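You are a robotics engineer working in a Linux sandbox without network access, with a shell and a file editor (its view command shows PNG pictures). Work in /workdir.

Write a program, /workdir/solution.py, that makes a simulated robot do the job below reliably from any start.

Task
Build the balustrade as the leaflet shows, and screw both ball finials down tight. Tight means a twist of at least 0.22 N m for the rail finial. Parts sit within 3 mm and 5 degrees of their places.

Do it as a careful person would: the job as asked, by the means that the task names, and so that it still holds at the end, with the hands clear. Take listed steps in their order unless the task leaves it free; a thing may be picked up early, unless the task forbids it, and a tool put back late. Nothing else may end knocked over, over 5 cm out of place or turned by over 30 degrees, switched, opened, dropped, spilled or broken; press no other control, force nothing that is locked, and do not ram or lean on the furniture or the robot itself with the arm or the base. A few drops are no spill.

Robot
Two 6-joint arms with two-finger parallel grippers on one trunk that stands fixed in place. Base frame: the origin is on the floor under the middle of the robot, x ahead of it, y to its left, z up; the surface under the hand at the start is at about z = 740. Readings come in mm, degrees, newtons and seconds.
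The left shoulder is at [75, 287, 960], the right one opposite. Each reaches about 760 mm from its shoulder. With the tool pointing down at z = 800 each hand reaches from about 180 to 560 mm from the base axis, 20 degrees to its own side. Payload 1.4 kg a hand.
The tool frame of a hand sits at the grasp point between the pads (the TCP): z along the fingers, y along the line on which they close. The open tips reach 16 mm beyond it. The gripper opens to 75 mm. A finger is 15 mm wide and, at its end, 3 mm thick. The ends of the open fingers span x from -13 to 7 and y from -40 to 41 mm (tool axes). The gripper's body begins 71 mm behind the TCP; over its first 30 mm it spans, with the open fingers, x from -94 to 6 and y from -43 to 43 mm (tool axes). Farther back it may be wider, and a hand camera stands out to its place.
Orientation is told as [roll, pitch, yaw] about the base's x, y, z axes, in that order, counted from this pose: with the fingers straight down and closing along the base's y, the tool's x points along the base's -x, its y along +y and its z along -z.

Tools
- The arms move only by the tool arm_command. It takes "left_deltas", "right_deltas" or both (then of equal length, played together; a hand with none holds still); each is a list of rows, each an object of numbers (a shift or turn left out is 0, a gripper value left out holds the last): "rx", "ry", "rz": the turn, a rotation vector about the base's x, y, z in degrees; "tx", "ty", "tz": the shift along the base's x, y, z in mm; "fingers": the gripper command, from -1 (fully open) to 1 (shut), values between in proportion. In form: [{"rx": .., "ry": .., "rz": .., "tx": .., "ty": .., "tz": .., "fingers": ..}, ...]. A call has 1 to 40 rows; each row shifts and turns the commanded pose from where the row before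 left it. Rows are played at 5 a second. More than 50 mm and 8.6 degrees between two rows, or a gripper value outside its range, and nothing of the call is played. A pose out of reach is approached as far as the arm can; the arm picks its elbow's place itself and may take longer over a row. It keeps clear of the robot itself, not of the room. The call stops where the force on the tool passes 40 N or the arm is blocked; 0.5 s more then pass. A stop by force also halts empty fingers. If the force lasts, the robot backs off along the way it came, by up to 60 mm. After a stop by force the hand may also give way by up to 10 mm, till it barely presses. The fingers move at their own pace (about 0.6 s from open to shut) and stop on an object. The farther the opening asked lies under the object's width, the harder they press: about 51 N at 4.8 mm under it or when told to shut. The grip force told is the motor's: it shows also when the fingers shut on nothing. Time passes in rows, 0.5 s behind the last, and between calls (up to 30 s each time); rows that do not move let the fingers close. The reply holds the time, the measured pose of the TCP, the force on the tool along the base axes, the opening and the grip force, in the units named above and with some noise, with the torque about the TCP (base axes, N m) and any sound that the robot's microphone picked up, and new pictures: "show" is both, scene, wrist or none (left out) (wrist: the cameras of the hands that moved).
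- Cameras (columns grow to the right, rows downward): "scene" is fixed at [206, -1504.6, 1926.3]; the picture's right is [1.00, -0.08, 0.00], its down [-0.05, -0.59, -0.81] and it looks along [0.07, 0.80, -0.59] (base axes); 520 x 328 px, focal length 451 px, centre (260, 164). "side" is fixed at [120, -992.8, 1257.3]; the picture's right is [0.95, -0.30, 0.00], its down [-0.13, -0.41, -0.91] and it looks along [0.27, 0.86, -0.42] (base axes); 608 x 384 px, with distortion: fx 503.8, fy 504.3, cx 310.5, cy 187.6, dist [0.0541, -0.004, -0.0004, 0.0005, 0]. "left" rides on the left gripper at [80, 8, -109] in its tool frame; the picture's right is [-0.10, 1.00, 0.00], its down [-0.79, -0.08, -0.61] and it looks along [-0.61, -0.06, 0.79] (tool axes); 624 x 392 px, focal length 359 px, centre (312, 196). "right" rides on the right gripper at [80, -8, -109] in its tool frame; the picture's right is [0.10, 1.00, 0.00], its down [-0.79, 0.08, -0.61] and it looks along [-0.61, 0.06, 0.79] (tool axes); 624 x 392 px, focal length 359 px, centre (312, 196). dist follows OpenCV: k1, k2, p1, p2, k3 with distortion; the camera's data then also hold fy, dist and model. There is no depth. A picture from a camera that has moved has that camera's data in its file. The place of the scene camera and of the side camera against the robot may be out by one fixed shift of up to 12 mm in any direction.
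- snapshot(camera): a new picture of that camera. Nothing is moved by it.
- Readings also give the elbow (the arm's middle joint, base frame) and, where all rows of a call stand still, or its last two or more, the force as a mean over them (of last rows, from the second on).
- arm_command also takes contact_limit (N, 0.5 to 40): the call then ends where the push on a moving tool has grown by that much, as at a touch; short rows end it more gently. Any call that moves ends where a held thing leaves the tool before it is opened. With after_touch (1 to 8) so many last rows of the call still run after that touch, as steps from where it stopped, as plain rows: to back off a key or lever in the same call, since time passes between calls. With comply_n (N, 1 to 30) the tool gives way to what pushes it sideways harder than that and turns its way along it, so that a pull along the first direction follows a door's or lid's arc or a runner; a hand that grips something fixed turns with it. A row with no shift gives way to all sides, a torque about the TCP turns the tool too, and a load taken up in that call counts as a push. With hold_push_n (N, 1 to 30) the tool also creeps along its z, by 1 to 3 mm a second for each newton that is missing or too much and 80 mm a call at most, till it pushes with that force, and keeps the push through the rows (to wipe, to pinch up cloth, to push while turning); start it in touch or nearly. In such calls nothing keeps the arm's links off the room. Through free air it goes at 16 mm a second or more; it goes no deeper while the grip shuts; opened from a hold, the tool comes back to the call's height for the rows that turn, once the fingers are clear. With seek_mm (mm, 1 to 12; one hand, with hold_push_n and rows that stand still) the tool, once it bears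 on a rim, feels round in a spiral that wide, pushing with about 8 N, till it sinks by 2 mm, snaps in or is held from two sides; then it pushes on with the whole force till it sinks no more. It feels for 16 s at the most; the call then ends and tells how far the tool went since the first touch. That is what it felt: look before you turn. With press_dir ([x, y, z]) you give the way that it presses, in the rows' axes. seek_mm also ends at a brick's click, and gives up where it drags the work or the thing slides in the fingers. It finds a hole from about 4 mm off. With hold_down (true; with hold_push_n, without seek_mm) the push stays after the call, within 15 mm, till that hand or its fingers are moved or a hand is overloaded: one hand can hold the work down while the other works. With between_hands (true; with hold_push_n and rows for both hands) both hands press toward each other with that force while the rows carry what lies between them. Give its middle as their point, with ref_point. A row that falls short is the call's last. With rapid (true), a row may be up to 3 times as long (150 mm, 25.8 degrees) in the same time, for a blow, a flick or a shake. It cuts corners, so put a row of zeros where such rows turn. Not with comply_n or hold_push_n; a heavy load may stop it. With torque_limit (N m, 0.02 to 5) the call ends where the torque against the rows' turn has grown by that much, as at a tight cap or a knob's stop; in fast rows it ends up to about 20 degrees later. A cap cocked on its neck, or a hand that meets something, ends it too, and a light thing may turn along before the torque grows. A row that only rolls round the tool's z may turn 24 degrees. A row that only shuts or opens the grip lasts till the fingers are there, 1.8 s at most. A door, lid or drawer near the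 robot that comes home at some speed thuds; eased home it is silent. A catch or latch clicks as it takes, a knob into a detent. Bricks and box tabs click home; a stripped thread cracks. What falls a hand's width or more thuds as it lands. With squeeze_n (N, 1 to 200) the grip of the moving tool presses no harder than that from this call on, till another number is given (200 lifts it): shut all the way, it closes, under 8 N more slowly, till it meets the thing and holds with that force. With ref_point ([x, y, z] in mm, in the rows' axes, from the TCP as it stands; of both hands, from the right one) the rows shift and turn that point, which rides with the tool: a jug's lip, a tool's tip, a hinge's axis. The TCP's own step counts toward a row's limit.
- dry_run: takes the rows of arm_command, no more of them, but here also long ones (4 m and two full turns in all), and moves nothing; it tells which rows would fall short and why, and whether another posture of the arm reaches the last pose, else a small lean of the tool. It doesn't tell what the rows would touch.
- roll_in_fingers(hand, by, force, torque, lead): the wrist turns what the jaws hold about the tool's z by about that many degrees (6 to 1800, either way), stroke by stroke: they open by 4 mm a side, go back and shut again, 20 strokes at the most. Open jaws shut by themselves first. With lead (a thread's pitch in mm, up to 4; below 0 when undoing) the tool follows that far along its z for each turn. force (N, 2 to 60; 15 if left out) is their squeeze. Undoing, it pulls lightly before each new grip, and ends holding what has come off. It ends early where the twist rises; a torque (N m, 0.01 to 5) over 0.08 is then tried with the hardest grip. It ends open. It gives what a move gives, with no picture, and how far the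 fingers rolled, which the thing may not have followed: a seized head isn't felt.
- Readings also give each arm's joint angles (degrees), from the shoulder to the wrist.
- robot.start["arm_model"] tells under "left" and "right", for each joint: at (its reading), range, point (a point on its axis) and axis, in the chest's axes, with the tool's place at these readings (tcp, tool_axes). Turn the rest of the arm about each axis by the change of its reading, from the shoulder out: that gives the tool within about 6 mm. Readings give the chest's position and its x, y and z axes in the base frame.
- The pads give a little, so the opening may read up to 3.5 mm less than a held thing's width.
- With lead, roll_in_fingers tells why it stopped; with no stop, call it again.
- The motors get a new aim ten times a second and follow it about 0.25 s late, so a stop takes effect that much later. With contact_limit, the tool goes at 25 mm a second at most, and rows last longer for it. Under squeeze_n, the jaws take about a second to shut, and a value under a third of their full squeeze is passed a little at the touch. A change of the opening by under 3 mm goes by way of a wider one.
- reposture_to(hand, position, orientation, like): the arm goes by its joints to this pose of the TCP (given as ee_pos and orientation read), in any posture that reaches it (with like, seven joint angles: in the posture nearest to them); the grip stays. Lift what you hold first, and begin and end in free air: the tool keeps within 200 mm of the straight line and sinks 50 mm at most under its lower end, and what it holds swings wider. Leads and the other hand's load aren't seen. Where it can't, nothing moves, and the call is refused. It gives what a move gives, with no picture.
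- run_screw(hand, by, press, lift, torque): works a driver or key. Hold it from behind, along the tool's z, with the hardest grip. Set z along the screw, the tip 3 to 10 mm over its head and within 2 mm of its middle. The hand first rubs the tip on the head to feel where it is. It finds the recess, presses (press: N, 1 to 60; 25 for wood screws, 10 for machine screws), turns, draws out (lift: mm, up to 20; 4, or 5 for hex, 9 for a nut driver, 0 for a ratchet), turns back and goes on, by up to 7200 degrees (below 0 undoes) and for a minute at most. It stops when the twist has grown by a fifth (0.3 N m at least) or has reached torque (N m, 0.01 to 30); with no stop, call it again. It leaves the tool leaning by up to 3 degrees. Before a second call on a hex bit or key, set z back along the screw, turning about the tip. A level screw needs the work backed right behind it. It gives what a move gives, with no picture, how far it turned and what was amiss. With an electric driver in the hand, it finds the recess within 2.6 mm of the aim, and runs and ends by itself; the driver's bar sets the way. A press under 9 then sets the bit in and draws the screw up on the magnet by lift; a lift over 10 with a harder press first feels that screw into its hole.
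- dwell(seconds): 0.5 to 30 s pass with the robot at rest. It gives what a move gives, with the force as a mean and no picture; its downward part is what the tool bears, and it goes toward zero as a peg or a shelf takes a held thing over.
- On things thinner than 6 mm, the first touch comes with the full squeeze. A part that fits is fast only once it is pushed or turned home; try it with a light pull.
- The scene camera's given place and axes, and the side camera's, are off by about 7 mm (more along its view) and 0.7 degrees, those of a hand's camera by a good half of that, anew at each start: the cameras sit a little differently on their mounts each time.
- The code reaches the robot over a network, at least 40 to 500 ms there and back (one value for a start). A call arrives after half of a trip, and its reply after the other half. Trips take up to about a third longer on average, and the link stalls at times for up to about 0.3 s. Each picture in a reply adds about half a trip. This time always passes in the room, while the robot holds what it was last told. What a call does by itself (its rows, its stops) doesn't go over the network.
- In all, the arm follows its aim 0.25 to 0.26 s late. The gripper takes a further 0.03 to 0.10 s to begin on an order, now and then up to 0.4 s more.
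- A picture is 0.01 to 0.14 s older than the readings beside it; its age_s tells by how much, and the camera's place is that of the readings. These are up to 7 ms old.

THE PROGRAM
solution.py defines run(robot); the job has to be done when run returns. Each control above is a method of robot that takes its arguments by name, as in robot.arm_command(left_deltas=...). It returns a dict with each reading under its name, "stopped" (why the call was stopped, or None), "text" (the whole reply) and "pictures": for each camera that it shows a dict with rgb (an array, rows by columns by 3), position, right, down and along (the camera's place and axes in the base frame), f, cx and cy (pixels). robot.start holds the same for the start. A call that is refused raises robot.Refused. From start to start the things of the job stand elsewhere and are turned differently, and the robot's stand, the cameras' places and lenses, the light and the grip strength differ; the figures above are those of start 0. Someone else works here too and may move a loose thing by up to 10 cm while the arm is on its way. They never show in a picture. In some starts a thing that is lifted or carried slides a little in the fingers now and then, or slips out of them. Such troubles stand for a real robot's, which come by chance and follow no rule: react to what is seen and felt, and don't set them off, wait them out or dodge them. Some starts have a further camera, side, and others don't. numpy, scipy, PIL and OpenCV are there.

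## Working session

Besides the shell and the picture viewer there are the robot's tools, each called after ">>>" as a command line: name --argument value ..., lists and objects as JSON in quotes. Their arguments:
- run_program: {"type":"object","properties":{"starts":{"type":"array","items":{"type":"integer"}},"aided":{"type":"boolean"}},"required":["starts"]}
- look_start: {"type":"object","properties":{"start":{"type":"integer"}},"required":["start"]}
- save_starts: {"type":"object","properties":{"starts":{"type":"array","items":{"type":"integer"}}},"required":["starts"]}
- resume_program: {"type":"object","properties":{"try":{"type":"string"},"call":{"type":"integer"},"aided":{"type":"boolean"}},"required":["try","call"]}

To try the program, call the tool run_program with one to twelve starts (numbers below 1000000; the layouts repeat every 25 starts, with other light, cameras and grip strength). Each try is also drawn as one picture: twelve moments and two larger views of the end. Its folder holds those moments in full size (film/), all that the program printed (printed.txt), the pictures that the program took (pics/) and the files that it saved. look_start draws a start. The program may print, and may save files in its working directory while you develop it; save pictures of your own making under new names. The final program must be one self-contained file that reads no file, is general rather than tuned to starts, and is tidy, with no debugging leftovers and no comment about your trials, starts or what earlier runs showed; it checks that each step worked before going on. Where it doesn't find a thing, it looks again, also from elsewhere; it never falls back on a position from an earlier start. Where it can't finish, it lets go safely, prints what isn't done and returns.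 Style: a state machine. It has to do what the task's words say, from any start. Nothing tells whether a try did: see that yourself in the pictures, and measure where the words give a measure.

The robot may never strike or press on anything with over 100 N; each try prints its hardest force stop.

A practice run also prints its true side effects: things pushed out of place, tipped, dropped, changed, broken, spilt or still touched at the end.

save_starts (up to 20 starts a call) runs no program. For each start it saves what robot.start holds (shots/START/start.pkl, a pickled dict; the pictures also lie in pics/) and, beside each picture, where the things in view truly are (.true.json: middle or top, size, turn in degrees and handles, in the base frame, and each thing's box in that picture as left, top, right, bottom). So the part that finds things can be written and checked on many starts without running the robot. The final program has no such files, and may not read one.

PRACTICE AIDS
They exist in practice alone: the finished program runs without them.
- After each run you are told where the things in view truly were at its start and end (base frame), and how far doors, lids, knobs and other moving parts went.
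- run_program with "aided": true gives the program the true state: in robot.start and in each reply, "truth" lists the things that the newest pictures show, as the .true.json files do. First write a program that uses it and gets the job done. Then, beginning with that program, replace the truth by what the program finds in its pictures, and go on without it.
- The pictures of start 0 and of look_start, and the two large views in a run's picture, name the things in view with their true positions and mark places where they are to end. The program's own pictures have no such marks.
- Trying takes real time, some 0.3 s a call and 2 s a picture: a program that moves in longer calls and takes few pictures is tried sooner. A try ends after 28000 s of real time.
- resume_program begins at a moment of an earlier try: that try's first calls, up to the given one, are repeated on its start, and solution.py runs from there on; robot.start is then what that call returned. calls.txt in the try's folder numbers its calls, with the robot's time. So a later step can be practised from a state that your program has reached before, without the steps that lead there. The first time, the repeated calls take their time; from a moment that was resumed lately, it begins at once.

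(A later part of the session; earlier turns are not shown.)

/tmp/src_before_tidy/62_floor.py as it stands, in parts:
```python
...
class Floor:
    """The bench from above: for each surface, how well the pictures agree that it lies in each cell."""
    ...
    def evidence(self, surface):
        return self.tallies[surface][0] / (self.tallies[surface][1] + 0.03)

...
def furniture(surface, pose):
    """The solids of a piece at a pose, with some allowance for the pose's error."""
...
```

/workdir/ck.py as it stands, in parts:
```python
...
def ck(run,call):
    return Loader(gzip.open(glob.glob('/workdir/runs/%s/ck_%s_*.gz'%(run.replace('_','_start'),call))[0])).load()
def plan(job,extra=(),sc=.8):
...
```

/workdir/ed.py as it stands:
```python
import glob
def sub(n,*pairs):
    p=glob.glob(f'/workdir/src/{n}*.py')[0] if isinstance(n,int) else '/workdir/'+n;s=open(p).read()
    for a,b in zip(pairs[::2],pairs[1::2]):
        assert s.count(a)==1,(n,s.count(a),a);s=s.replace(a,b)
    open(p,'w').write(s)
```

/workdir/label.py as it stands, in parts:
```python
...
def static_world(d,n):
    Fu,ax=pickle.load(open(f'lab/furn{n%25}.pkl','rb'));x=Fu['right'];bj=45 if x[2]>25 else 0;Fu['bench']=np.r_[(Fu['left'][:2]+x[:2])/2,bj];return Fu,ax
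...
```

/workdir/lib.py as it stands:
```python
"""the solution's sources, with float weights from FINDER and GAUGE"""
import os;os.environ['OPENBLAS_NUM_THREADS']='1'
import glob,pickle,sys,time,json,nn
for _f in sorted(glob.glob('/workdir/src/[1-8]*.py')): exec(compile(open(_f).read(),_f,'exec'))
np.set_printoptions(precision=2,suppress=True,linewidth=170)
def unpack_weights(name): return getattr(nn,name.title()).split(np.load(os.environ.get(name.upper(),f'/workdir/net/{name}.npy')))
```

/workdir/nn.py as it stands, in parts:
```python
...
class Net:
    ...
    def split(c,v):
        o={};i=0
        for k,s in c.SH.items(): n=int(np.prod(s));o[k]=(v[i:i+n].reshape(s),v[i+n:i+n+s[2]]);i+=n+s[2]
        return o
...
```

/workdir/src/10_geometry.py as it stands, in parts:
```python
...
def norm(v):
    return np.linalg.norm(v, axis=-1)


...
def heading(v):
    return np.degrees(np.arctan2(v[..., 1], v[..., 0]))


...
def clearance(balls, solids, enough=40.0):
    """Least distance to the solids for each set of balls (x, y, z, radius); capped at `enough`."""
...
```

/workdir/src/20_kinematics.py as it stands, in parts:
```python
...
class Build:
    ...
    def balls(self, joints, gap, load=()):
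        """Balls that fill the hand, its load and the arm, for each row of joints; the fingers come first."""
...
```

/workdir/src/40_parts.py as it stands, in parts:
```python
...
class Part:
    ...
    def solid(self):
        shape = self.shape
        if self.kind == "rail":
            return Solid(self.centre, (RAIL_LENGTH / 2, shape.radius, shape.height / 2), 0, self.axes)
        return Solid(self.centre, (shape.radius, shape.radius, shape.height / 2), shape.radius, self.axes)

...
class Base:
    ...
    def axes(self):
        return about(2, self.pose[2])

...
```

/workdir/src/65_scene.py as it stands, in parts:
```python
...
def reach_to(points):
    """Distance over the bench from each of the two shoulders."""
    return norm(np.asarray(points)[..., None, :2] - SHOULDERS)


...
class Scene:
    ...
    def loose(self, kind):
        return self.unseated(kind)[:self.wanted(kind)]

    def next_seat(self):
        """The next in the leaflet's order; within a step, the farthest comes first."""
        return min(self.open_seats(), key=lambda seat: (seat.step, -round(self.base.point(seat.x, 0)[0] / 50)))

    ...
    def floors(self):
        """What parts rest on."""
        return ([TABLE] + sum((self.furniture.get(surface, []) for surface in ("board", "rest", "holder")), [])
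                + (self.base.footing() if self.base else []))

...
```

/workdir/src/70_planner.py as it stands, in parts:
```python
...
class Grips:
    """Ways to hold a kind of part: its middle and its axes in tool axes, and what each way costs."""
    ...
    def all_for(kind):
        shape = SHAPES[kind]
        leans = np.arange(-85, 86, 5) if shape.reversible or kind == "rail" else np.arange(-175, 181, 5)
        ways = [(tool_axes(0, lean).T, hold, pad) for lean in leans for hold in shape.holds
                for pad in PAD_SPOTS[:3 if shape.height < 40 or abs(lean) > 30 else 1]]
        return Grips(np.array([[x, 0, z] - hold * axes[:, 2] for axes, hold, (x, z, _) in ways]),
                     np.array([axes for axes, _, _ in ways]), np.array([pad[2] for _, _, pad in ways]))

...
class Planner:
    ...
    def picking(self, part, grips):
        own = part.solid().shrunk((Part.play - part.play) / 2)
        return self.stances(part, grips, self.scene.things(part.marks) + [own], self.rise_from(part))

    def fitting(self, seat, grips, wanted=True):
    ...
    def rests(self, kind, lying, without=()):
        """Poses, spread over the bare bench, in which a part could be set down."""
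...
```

View /workdir/v/t.png

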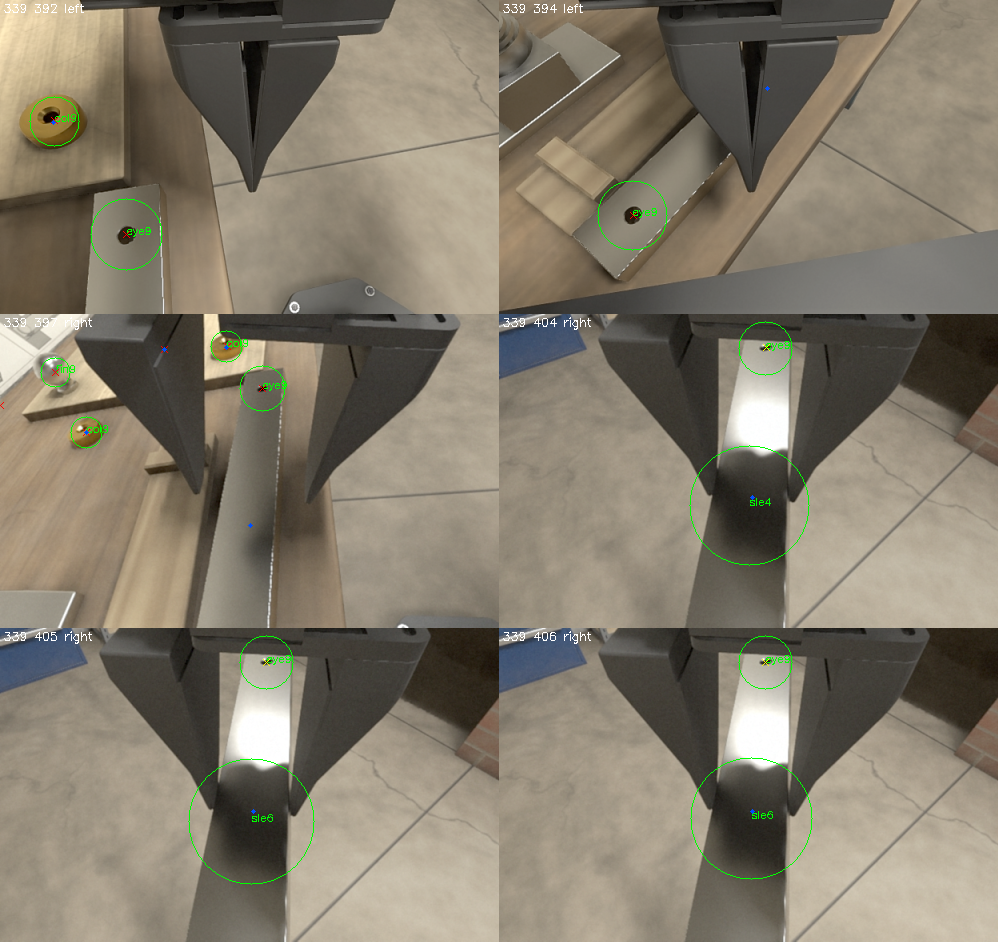

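```bash
cd /workdir && ls runs/026_start339/ck_* | tail -3; python3 - <<'E'
from ck import *
job=ck('026_339',390);S=job.scene
im=plan(job,sc=.8)
ev=S.floor.evidence('table');t=S.floor.tallies['table'];i=np.unravel_index(norm(Floor.GRID-[400,-480]).argmin(),ev.shape);print(ev[i],t[:,i[0],i[1]])
cv2.imwrite('v/t.png',im)
part=S.loose('rail')[0];g=Grips.all_for('rail');st=job.planner.picking(part,g);print(part.centre,st.costs.min(1));print(job.planner.fitting(S.next_seat(),g).costs.min(1),S.furniture['rest'][0])
for l in (True,):print([(r.centre.round(),round(heading(r.axes[:,0]))) for r in job.planner.rests('rail',l,part.marks)])
import label;print(label.static_world(None,339)[0])
E
```

```text
runs/026_start339/ck_390_896.0.gz
runs/026_start339/ck_42_96.0.gz
runs/026_start339/ck_72_166.4.gz
-0.9212247 [-0.35  0.35]
[297.84 128.31 749.12] [inf inf]
[0.96  inf] Solid(centre=array([304.36, 184.64, 746.  ]), half=(28, 135, 6.5), radius=0, axes=array([[ 0.68, -0.74,  0.  ],
       [ 0.74,  0.68,  0.  ],
       [ 0.  ,  0.  ,  1.  ]]))
[(array([560., -60., 764.]), 0), (array([560., -60., 764.]), 45), (array([560., -60., 764.]), 90), (array([580., 300., 749.]), 135), (array([ 400., -480.,  764.]), 0), (array([ 400., -480.,  764.]), 45), (array([ 400., -480.,  764.]), 90), (array([ 400., -480.,  764.]), 135)]
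{'holder': array([241.67, 557.  ,  51.  ]), 'left': array([174.53, 471.23,  51.07]), 'right': array([597.22,  38.56,  45.11]), 'rest': array([311.54, 193.35,  47.49]), 'leaflet': array([811.01, 181.9 ,  36.  ]), 'bench': array([385.87, 254.89,  45.  ])}
```

View /workdir/v/t.png

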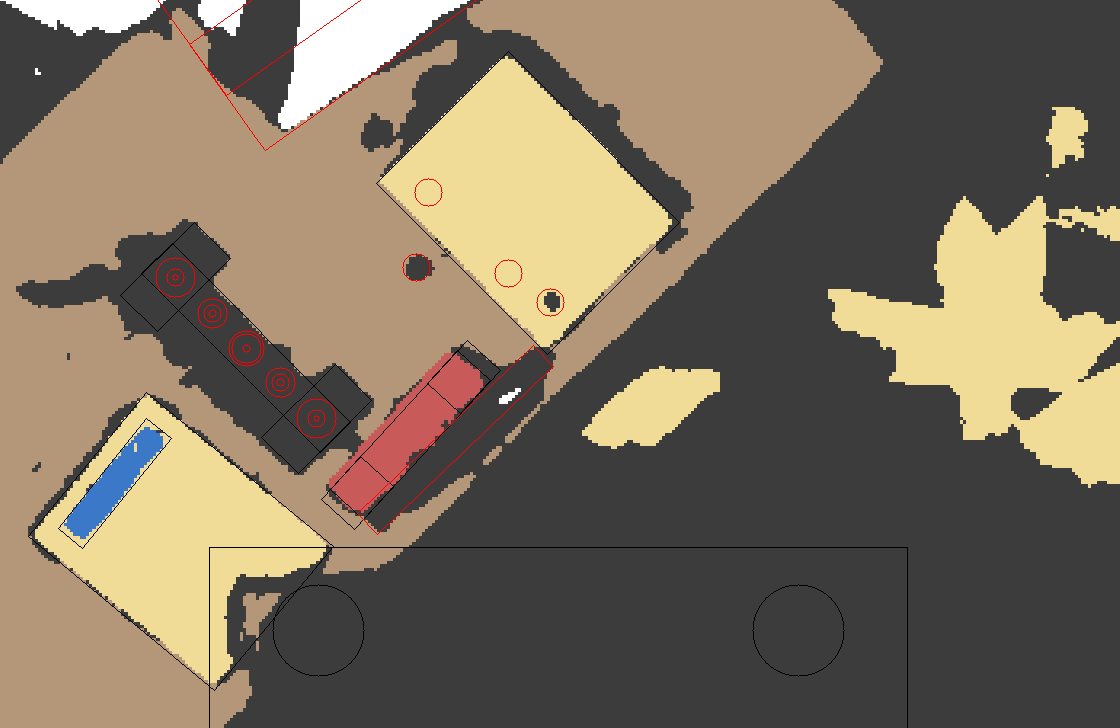

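```bash
cd /workdir && cat > /tmp/e3.py <<'E'
import sys;sys.path.insert(0,'/workdir')
from ed import sub
sub(10,'from scipy.spatial import cKDTree','from scipy.spatial import ConvexHull, cKDTree',
'''    def distance(self, points):''','''    def corners(self):
        return self.centre + np.array(list(product((-1, 1), repeat=3))) * self.half @ self.axes.T

    def distance(self, points):''')
sub(65,'''    def fixtures(self):''','''    def on_bench(self, points):
        """Whether points lie among the things that stand on the bench, and so cannot be beyond its edge."""
        standing = self.floors()[1:] + self.furniture.get("leaflet", [])[:1] + [
            part.solid() for kind in SHAPES for part in self.loose(kind) if part.marks[0].levelled]
        sides = ConvexHull(np.vstack([solid.corners()[:, :2] for solid in standing])).equations
        return (points[..., :2] @ sides[:, :2].T + sides[:, 2]).max(-1) < -8

    def fixtures(self):''')
sub(70,'''        spots = spots[(reach_to(spots).min(1) < 560) & (reach_to(spots).min(1) > 230)]
''','''        spots = spots[(reach_to(spots).min(1) < 560) & (reach_to(spots).min(1) > 230) & self.scene.on_bench(spots)]
''',
'''        return [part for part in parts if clearance(part.balls(), things) > 12
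''','''        return [part for part in parts if clearance(part.balls(), things) > 12 and self.scene.on_bench(part.balls()).all()
''')
E
python3 /tmp/e3.py; cat > t9.py <<'E'
from ck import *
ims=[]
for a in sys.argv[1:]:
    job=ck(*a.split(':'));S=job.scene;k=os.environ.get('K','rod')
    R=job.planner.rests(k,True)+job.planner.rests('cover',False);print(a,len(job.planner.rests(k,True)),len(job.planner.rests('cover',False)))
    ims.append(plan(job,[r.solid() for r in R],sc=.5))
cv2.imwrite('v/t.png',np.vstack([np.hstack(ims[i:i+2]) for i in range(0,len(ims),2)]))
E
ls runs/026_start3{33,58,46,41}/ck* | tr '\n' ' ' | sed 's/runs.026_start//g'
```

```text
333/ck_100_255.6.gz 333/ck_115_298.6.gz 333/ck_132_347.8.gz 333/ck_151_388.2.gz 333/ck_164_423.2.gz 333/ck_177_462.8.gz 333/ck_192_510.4.gz 333/ck_206_542.6.gz 333/ck_223_582.5.gz 333/ck_230_604.8.gz 333/ck_253_658.6.gz 333/ck_348_896.1.gz 333/ck_370_947.7.gz 333/ck_42_97.1.gz 333/ck_464_1170.1.gz 333/ck_481_1204.7.gz 333/ck_56_138.1.gz 333/ck_71_181.1.gz 333/ck_86_220.7.gz 341/ck_111_303.3.gz 341/ck_128_353.6.gz 341/ck_175_471.7.gz 341/ck_204_543.9.gz 341/ck_230_615.0.gz 341/ck_255_680.4.gz 341/ck_280_746.7.gz 341/ck_306_804.6.gz 341/ck_331_860.6.gz 341/ck_354_915.8.gz 341/ck_376_967.3.gz 341/ck_403_1030.6.gz 341/ck_428_1088.2.gz 341/ck_42_105.2.gz 341/ck_460_1177.7.gz 341/ck_481_1231.7.gz 341/ck_501_1280.4.gz 341/ck_528_1350.3.gz 341/ck_624_1659.4.gz 341/ck_62_176.2.gz 341/ck_662_1754.8.gz 341/ck_738_2041.6.gz 341/ck_76_214.6.gz 341/ck_89_246.8.gz 346/ck_114_299.2.gz 346/ck_132_346.6.gz 346/ck_148_380.7.gz 346/ck_213_519.1.gz 346/ck_267_634.5.gz 346/ck_290_687.4.gz 346/ck_334_788.3.gz 346/ck_365_859.4.gz 346/ck_388_906.5.gz 346/ck_414_958.7.gz 346/ck_42_94.4.gz 346/ck_454_1056.1.gz 346/ck_480_1110.6.gz 346/ck_502_1154.5.gz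 346/ck_525_1204.7.gz 346/ck_555_1272.8.gz 346/ck_581_1328.7.gz 346/ck_601_1373.1.gz 346/ck_61_154.8.gz 346/ck_645_1476.2.gz 346/ck_737_1738.0.gz 346/ck_761_1798.1.gz 346/ck_79_202.8.gz 346/ck_834_2031.5.gz 346/ck_99_259.4.gz 358/ck_102_268.2.gz 358/ck_116_310.0.gz 358/ck_130_354.6.gz 358/ck_148_398.4.gz 358/ck_169_445.6.gz 358/ck_182_476.2.gz 358/ck_195_514.6.gz 358/ck_212_559.9.gz 358/ck_229_596.2.gz 358/ck_242_627.5.gz 358/ck_255_659.1.gz 358/ck_326_833.7.gz 358/ck_346_884.7.gz 358/ck_379_963.2.gz 358/ck_404_1023.9.gz 358/ck_410_1039.7.gz 358/ck_42_96.3.gz 358/ck_447_1128.5.gz 358/ck_58_148.3.gz 358/ck_74_187.7.gz 358/ck_88_229.2.gz 
```

```bash
cd /workdir && ls && wc -l src/* && cat t9.py && cat src/70_planner*
```

```text
blk.py
body.py
body2.py
body3.py
body4.py
body5.py
body6.py
body_data.pkl
build.py
ck.py
crop.py
dbg.py
dev.py
devrun.py
diag.py
e4.py
e5.py
e6.py
e7.py
ed.py
ev.py
ev2.py
ev3.py
ev4.py
fake.py
fix.py
fk.py
fr.py
furn.py
held.py
kin.py
lab
lab2.py
label.py
lg.py
lib.py
mk.log
mk.sh
mk1.log
mk2.log
mont.py
net
nn.py
off.py
old
oracle.py
pack.py
patch.py
pics
prof.py
pv.py
refit.py
rp.py
runs
sc.py
scene.py
shots
show2.py
solution.py
src
start0
sync.py
t.py
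t8.py
t9.py
tr.py
train.py
v
vw.py
wall.py
x1.py
x2.py
x3.py
x4.py
   153 src/10_geometry.py
   149 src/20_kinematics.py
   279 src/30_arm.py
   150 src/40_parts.py
   186 src/50_eye.py
   297 src/60_chart.py
   100 src/62_floor.py
   217 src/65_scene.py
   273 src/70_planner.py
   135 src/72_towing.py
   112 src/75_lookout.py
   241 src/78_hands.py
   210 src/85_job.py
  2502 total
from ck import *
ims=[]
for a in sys.argv[1:]:
    job=ck(*a.split(':'));S=job.scene;k=os.environ.get('K','rod')
    R=job.planner.rests(k,True)+job.planner.rests('cover',False);print(a,len(job.planner.rests(k,True)),len(job.planner.rests('cover',False)))
    ims.append(plan(job,[r.solid() for r in R],sc=.5))
cv2.imwrite('v/t.png',np.vstack([np.hstack(ims[i:i+2]) for i in range(0,len(ims),2)]))
# ---------------------------------------------------------------- choosing grips and stances

PAD_SPOTS = ((-2, 1, 0.0), (0.5, 6.5, 0.3), (3, 11, 0.8))   # where on the pads a part may be held (x, z), and the cost
LIFT = 45.0                                                 # the hand comes and goes straight down and up by this much
RELAY_COST = 3.0


@dataclass
class Grips:
    """Ways to hold a kind of part: its middle and its axes in tool axes, and what each way costs."""
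    centres: np.ndarray
    axes: np.ndarray
    costs: np.ndarray

    @staticmethod
    def all_for(kind):
        shape = SHAPES[kind]
        leans = np.arange(-85, 86, 5) if shape.reversible or kind == "rail" else np.arange(-175, 181, 5)
        ways = [(tool_axes(0, lean).T, hold, pad) for lean in leans for hold in shape.holds
                for pad in PAD_SPOTS[:3 if shape.height < 40 or abs(lean) > 30 else 1]]
        return Grips(np.array([[x, 0, z] - hold * axes[:, 2] for axes, hold, (x, z, _) in ways]),
                     np.array([axes for axes, _, _ in ways]), np.array([pad[2] for _, _, pad in ways]))

    @staticmethod
    def only(held):
        return Grips(held.centre[None], held.axes[None], np.zeros(1))


def hand_pose(part, held):
    """Where the tool is when the part that it holds in this way is at this pose."""
    axes = part.axes @ held.axes.T
    return part.centre - axes @ held.centre, axes


def way_out(part, places, axes, rise=LIFT):
    """The shift that takes open fingers up and off a part, square to the line on which they close."""
    solid, closing = part.solid(), axes[..., 1]
    top = part.centre[2] + np.abs(solid.axes[2]) @ solid.half
    return unit(UP - closing[..., 2:] * closing) * np.maximum(rise, top + 28 - places[..., 2:])


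@dataclass
class Stances:
    """For each arm and grip, the best way to hold a part at one pose."""
    part: Part
    costs: np.ndarray
    turns: np.ndarray       # of the part about its bore, or end over end
    drops: np.ndarray       # how far over the pose the hand has to let go


@dataclass
class Move:
    """Which arm takes a part and how, and where it sets it down unless it goes to its seat."""
    arm: Arm
    part: Part
    grip: Part
    rise: float
    rest: Part = None


class Planner:
    def __init__(self, scene):
        self.scene, self.arms = scene, scene.arms

    @staticmethod
    def strain(arm, places, axes, gap, floors, things, margin=0):
        """How awkward each pose of the tool is; infinite where it cannot be taken."""
        joints, costs = arm.build.solve(places, axes), np.full(len(places), np.inf)
        room, least = joint_room(joints), 0.3 if arm.held else 2     # a grip that has been taken has to do
        ok = np.flatnonzero(room > 2 + least)
        balls = arm.build.balls(joints[ok], gap)
        balls[:, 2 * len(FINGER_BALLS):, 3] += 3
        clear = np.min([clearance(balls, floors, 14) + 1.8, clearance(balls, things, 15 + margin) - margin,
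                        arm.room_from_robot(joints[ok], balls, gap)], 0)
        stretch = np.maximum(-35 - joints[ok, 2], 0) / 15 + np.maximum(-60 - arm.build.side * joints[ok, 0], 0) / 4
        tightness = 5 / np.maximum(clear - 1, least) + 4 / (room[ok] - 2)
        costs[ok] = np.where(clear > 1 + least, tightness + stretch + arm.aversion(joints[ok]), np.inf)
        return costs

    def stances(self, part, grips, things, rise=LIFT, drops=(0,), wanted=True, step=12, sweep=1, tips=(0,)):
        """Tries the hand all round the part, tipped by each of `tips`, with room to turn back by `sweep` steps."""
        azimuths = np.arange(0, 360, 180 if part.kind == "rail" else step)
        turns = (about(2, azimuths)[:, None] @ about(1, tips)).reshape(-1, 3, 3)
        if part.shape.reversible:
            turns = np.concatenate([turns, turns @ about(0, 180)])
        axes = (part.axes @ turns)[:, None] @ inverse(grips.axes)
        upright = np.minimum(np.abs(np.r_[turns[:, :, 2] @ part.axes[2], part.axes[2, 2]]), 1)
        depths = part.shape.height / 2 * upright + part.shape.radius * np.sqrt(1 - upright ** 2)
        raised = np.maximum(depths[:-1] - depths[-1], 0)
        places, floors = part.centre + raised[:, None, None] * UP - apply(axes, grips.centres), self.scene.floors()
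        outside, gap = places + way_out(part, places, axes, rise), part.opening
        costs, heights = np.full((2, 2) + axes.shape[:2], np.inf)
        for arm, cost, height, live in zip(self.arms, costs, heights, np.broadcast_to(wanted, (2, len(grips.costs)))):
            live = live & (axes[..., 2, 2] < -0.25) & (norm(part.centre[:2] - arm.build.root[:2]) < 740)
            above = np.full(live.shape, np.inf)
            above[live] = self.strain(arm, outside[live], axes[live], gap, floors, things, 5)
            for drop in drops:
                live = np.isfinite(above) & np.isinf(cost)
                below = self.strain(arm, places[live] + drop * UP, axes[live], gap, floors, things)
                cost[live], height[live] = np.maximum(above[live], below) + drop / 40, drop
        costs = np.max([np.roll(costs, shift, 1) for shift in range(sweep)], 0) + 3 * norm(turns[:, None, :2, 2])
        heights += raised[:, None]
        best = costs.argmin(1)
        return Stances(part, costs.min(1), turns[best], np.take_along_axis(heights, best[:, None], 1)[:, 0])

    def rise_from(self, part):
        """How far a part has to go up to be free."""
        if not self.scene.on_axis(part.centre):
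            return LIFT
        return max(LIFT, TABLE_Z + self.scene.open_seats(part.kind)[0].hover - part.centre[2])

    def picking(self, part, grips):
        own = part.solid().shrunk((Part.play - part.play) / 2)
        return self.stances(part, grips, self.scene.things(part.marks) + [own], self.rise_from(part))

    def fitting(self, seat, grips, wanted=True):
        part = self.scene.base.seated(seat)
        drops = [drop for drop in (0, 6, 15, 30, 45, 60, 75) if drop == 0 or seat.z + drop < seat.entry - 14]
        if seat.kind in ("rod", "rail", "finial"):
            drops = drops[:1]
        occupant = self.scene.occupant(seat)
        things = self.scene.things(occupant.marks if occupant else ()) + [part.solid()]
        sweep = 7 if seat.kind == "finial" else 1
        return self.stances(part, grips, things, seat.hover - seat.z, drops, wanted, sweep=sweep)

    def rests(self, kind, lying, without=()):
        """Poses, spread over the bare bench, in which a part could be set down."""
        things, shape = self.scene.things(without), SHAPES[kind]
        spots = self.scene.floor.bare_spots()
        spots = spots[(reach_to(spots).min(1) < 560) & (reach_to(spots).min(1) > 230) & self.scene.on_bench(spots)]
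        around = np.c_[spots + 30 * UP, np.full(len(spots), 25)][:, None]
        room = clearance(around, things + self.scene.base.footing() + ROBOT_BODY, 90)
        ranks, chosen = room - 0.25 * np.maximum(reach_to(spots).max(1) - 480, 0), []
        ranks[room < 20] = -np.inf
        while len(chosen) < (5 if lying else 14) and np.isfinite(ranks).any():
            chosen.append(spots[ranks.argmax()])
            ranks[norm(spots - chosen[-1]) < (130 if lying else 75)] = -np.inf
        if not lying:
            return [Part(kind, spot + shape.height / 2 * UP, np.eye(3)) for spot in chosen]
        tip, height = shape.lying
        parts = [Part(kind, spot + height * UP, about(2, yaw) @ about(1, tip)) for spot in chosen
                 for yaw in np.arange(0, 180 if shape.reversible or kind == "rail" else 360, 45)]
        return [part for part in parts if clearance(part.balls(), things) > 12 and self.scene.on_bench(part.balls()).all()
                and clearance(part.balls() + [0, 0, 4, 0], self.scene.floors()) > 0]

    def resting(self, rests, grips, without=(), tipped=False, **options):
        """The stances at each of these rests; a part that is set down `tipped` falls into place by itself."""
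        things, stances = self.scene.things(without), []
        for rest in rests:
            leeway = tipped * (min(rest.shape.leeway, 15) if rest.tilt > 50 else rest.shape.leeway)
            stances.append(self.stances(rest, grips, things + [rest.solid()], step=20,
                                        tips=np.unique(leeway * np.linspace(-1, 1, 3 + 2 * (leeway > 20))), **options))
        return stances

    @staticmethod
    def cheapest(start, ends, grips):
        """The least cost from a start to one of the ends, given with their onward costs: cost, end, arm and grip."""
        if not ends:
            return np.inf, None, 0, 0
        totals = np.array([start.costs + end.costs + grips.costs + onward for end, onward in ends])
        end, arm, grip = np.unravel_index(totals.argmin(), totals.shape)
        return totals.min(), ends[end][0], arm, grip

    def move(self, start, grips, arm, grip, rest):
        return Move(self.arms[arm], start.part.turned(start.turns[arm, grip]),
                    Part(start.part.kind, grips.centres[grip], grips.axes[grip]), self.rise_from(start.part), rest)

    def route(self, part, seat):
        """The next move on a part's best way to its seat, by way of rests where one grip cannot do it."""
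        grips, long = Grips.all_for(part.kind), part.kind in LONG_KINDS
        start = self.picking(part, grips)
        ready = long or part.tilt < 1
        if ready:
            cost, _, *how = self.cheapest(start, [(self.fitting(seat, grips, np.isfinite(start.costs)), 0)], grips)
            if cost < 6:
                return self.move(start, grips, *how, None)
        if np.isfinite(start.costs).any():
            finish, relays = self.fitting(seat, grips), []
            for lying in sorted({long, True}):
                rests = self.rests(part.kind, lying, part.marks)
                takes = self.resting(rests, grips, part.marks)
                puts = takes if ready else self.resting(rests, grips, part.marks, tipped=True)
                for _ in range(2):
                    onward = relays + [(finish, 0)] * (long or not lying)
                    relays = relays + [(put, self.cheapest(take, onward, grips)[0] + RELAY_COST)
                                       for take, put in zip(takes, puts)]
                    cost, end, *how = self.cheapest(start, relays + [(finish, 0)] * int(ready), grips)
                    if np.isfinite(cost):
                        return self.move(start, grips, *how, None if end is finish else end.part)
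        return self.freeing(part)

    def freeing(self, part):
        """A move for a part that is hard to get at: a neighbour is taken away, or it is gripped tightly or askew."""
        grips, ranked = Grips.all_for(part.kind), []
        for other in (other for kind in SHAPES for other in self.scene.loose(kind) if other.marks != part.marks):
            distance = clearance(other.balls(), [part.solid()], 200)
            if distance < 110:
                freed = self.stances(part, grips, self.scene.things(part.marks + other.marks) + [part.solid()])
                ranked.append((min(freed.costs.min(), 20) + distance / 50 + 2 * (other.kind in LONG_KINDS), other))
        for moved in [part, replace(part, play=7.0)] + [
                part.turned(about(2, azimuth) @ about(0, slant)) for slant in (10, -10, 15, -15, 20, -20, 25, -25)
                for azimuth in range(0, 180, 180 if part.kind == "rail" else 45)]:
            risk = 6 + (abs(moved.tilt - part.tilt) - moved.play) / 8
            ranked.append((self.picking(moved, grips).costs.min() + risk, moved))
        for cost, moved in sorted(ranked, key=lambda entry: entry[0]):
            with suppress(Trouble):
                if np.isfinite(cost) and moved.marks == part.marks:
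                    return self.removal(moved, ROBOT_BODY, 60)
                if np.isfinite(cost):
                    return self.removal(moved, [part.solid()], 115)
        raise Trouble(f"there is no way to take the {part.kind} to its seat")

    def removal(self, part, avoided, distance=150):
        grips = Grips.all_for(part.kind)
        start, long = self.picking(part, grips), part.kind in LONG_KINDS
        ends = [(rest, 2.0 * lying) for lying in {long, long or bool(part.tilt > 50)}
                for rest in self.resting(self.rests(part.kind, lying, part.marks), grips, part.marks,
                                         wanted=np.isfinite(start.costs), drops=(0, 3, 6))
                if clearance(rest.part.balls(), avoided, 200) > distance]
        cost, end, *how = self.cheapest(start, ends, grips)
        if np.isinf(cost):
            raise Trouble(f"the {part.kind} cannot be moved aside")
        return self.move(start, grips, *how, end.part)

    def with_held(self, arm):
        """The grip that an arm has, as the only one to be tried."""
        return Grips.only(arm.held), np.array([[each is arm] for each in self.arms])

    def way_in(self, arm, seat):
        """How to turn the held part for its seat, and how far over the seat to let go; None if it cannot be done."""
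        stances, index = self.fitting(seat, *self.with_held(arm)), (self.arms.index(arm), 0)
        return (stances.turns[index], stances.drops[index]) if np.isfinite(stances.costs[index]) else None

    def way_down(self, move):
        """Where to set the held part down, and how far over it to let go: as planned, elsewhere, or where it was."""
        arm, kind = move.arm, move.part.kind
        (grips, wanted), index = self.with_held(arm), (self.arms.index(arm), 0)
        planned = [move.rest] if move.rest else []
        for rests in (planned, self.rests(kind, kind in LONG_KINDS), self.rests(kind, True), [move.part]):
            best = min(self.resting(rests, grips, tipped=True, wanted=wanted, drops=(0, 3, 6, 12)),
                       key=lambda stances: stances.costs[index], default=None)
            if best and np.isfinite(best.costs[index]):
                return best.part.turned(best.turns[index]), best.drops[index]
        raise Trouble(f"there is no place to set the {kind} down")

    def part_for(self, seat):
        """The part that lies best for a seat, with the other seats of its kind in mind."""
        base, seats, parts = self.scene.base, self.scene.open_seats(seat.kind), self.scene.loose(seat.kind)
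        far = [np.maximum(reach_to(points), 420) ** 2 for points in ([part.centre for part in parts],
                                                                     [base.point(each.x, 0) for each in seats])]
        hanging = [[self.scene.on_axis(part.centre, [each.x]) for each in seats] for part in parts]
        pairs = linear_sum_assignment((far[0][:, None] + far[1]).min(2) * np.logical_not(hanging))
        return next((parts[i] for i, j in zip(*pairs) if seats[j] is seat), parts[0])

    def orbit(self, ball, gap):
        """The arm, lean and longest run of azimuths with which a hand can be turned round a ball."""
        floors, things, best = self.scene.floors(), self.scene.things(), (0, None, 0, ())
        for arm in self.arms:
            azimuths = heading(ball - arm.build.root) + np.arange(105, -106, -7)
            for lean in range(0, 61, 5):
                axes = tool_axes(azimuths, lean)
                costs = np.max([self.strain(arm, ball + rise * UP - axes @ [-2, 0, 3], axes, gap, floors, things)
                                for rise in (0, LIFT + 10)], 0)
                edges = np.flatnonzero(np.diff(np.r_[0, costs < 2.3, 0])).reshape(-1, 2)
                for first, last in edges:
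                    merit = last - first - lean / 9 - 3 * costs[first:last].mean()
                    if last - first > 5 and (merit > best[0] or not best[1]):
                        best = merit, arm, lean, azimuths[first:last]
        if not best[1]:
            raise Trouble("no hand can be turned round the finial")
        return best[1:]
```

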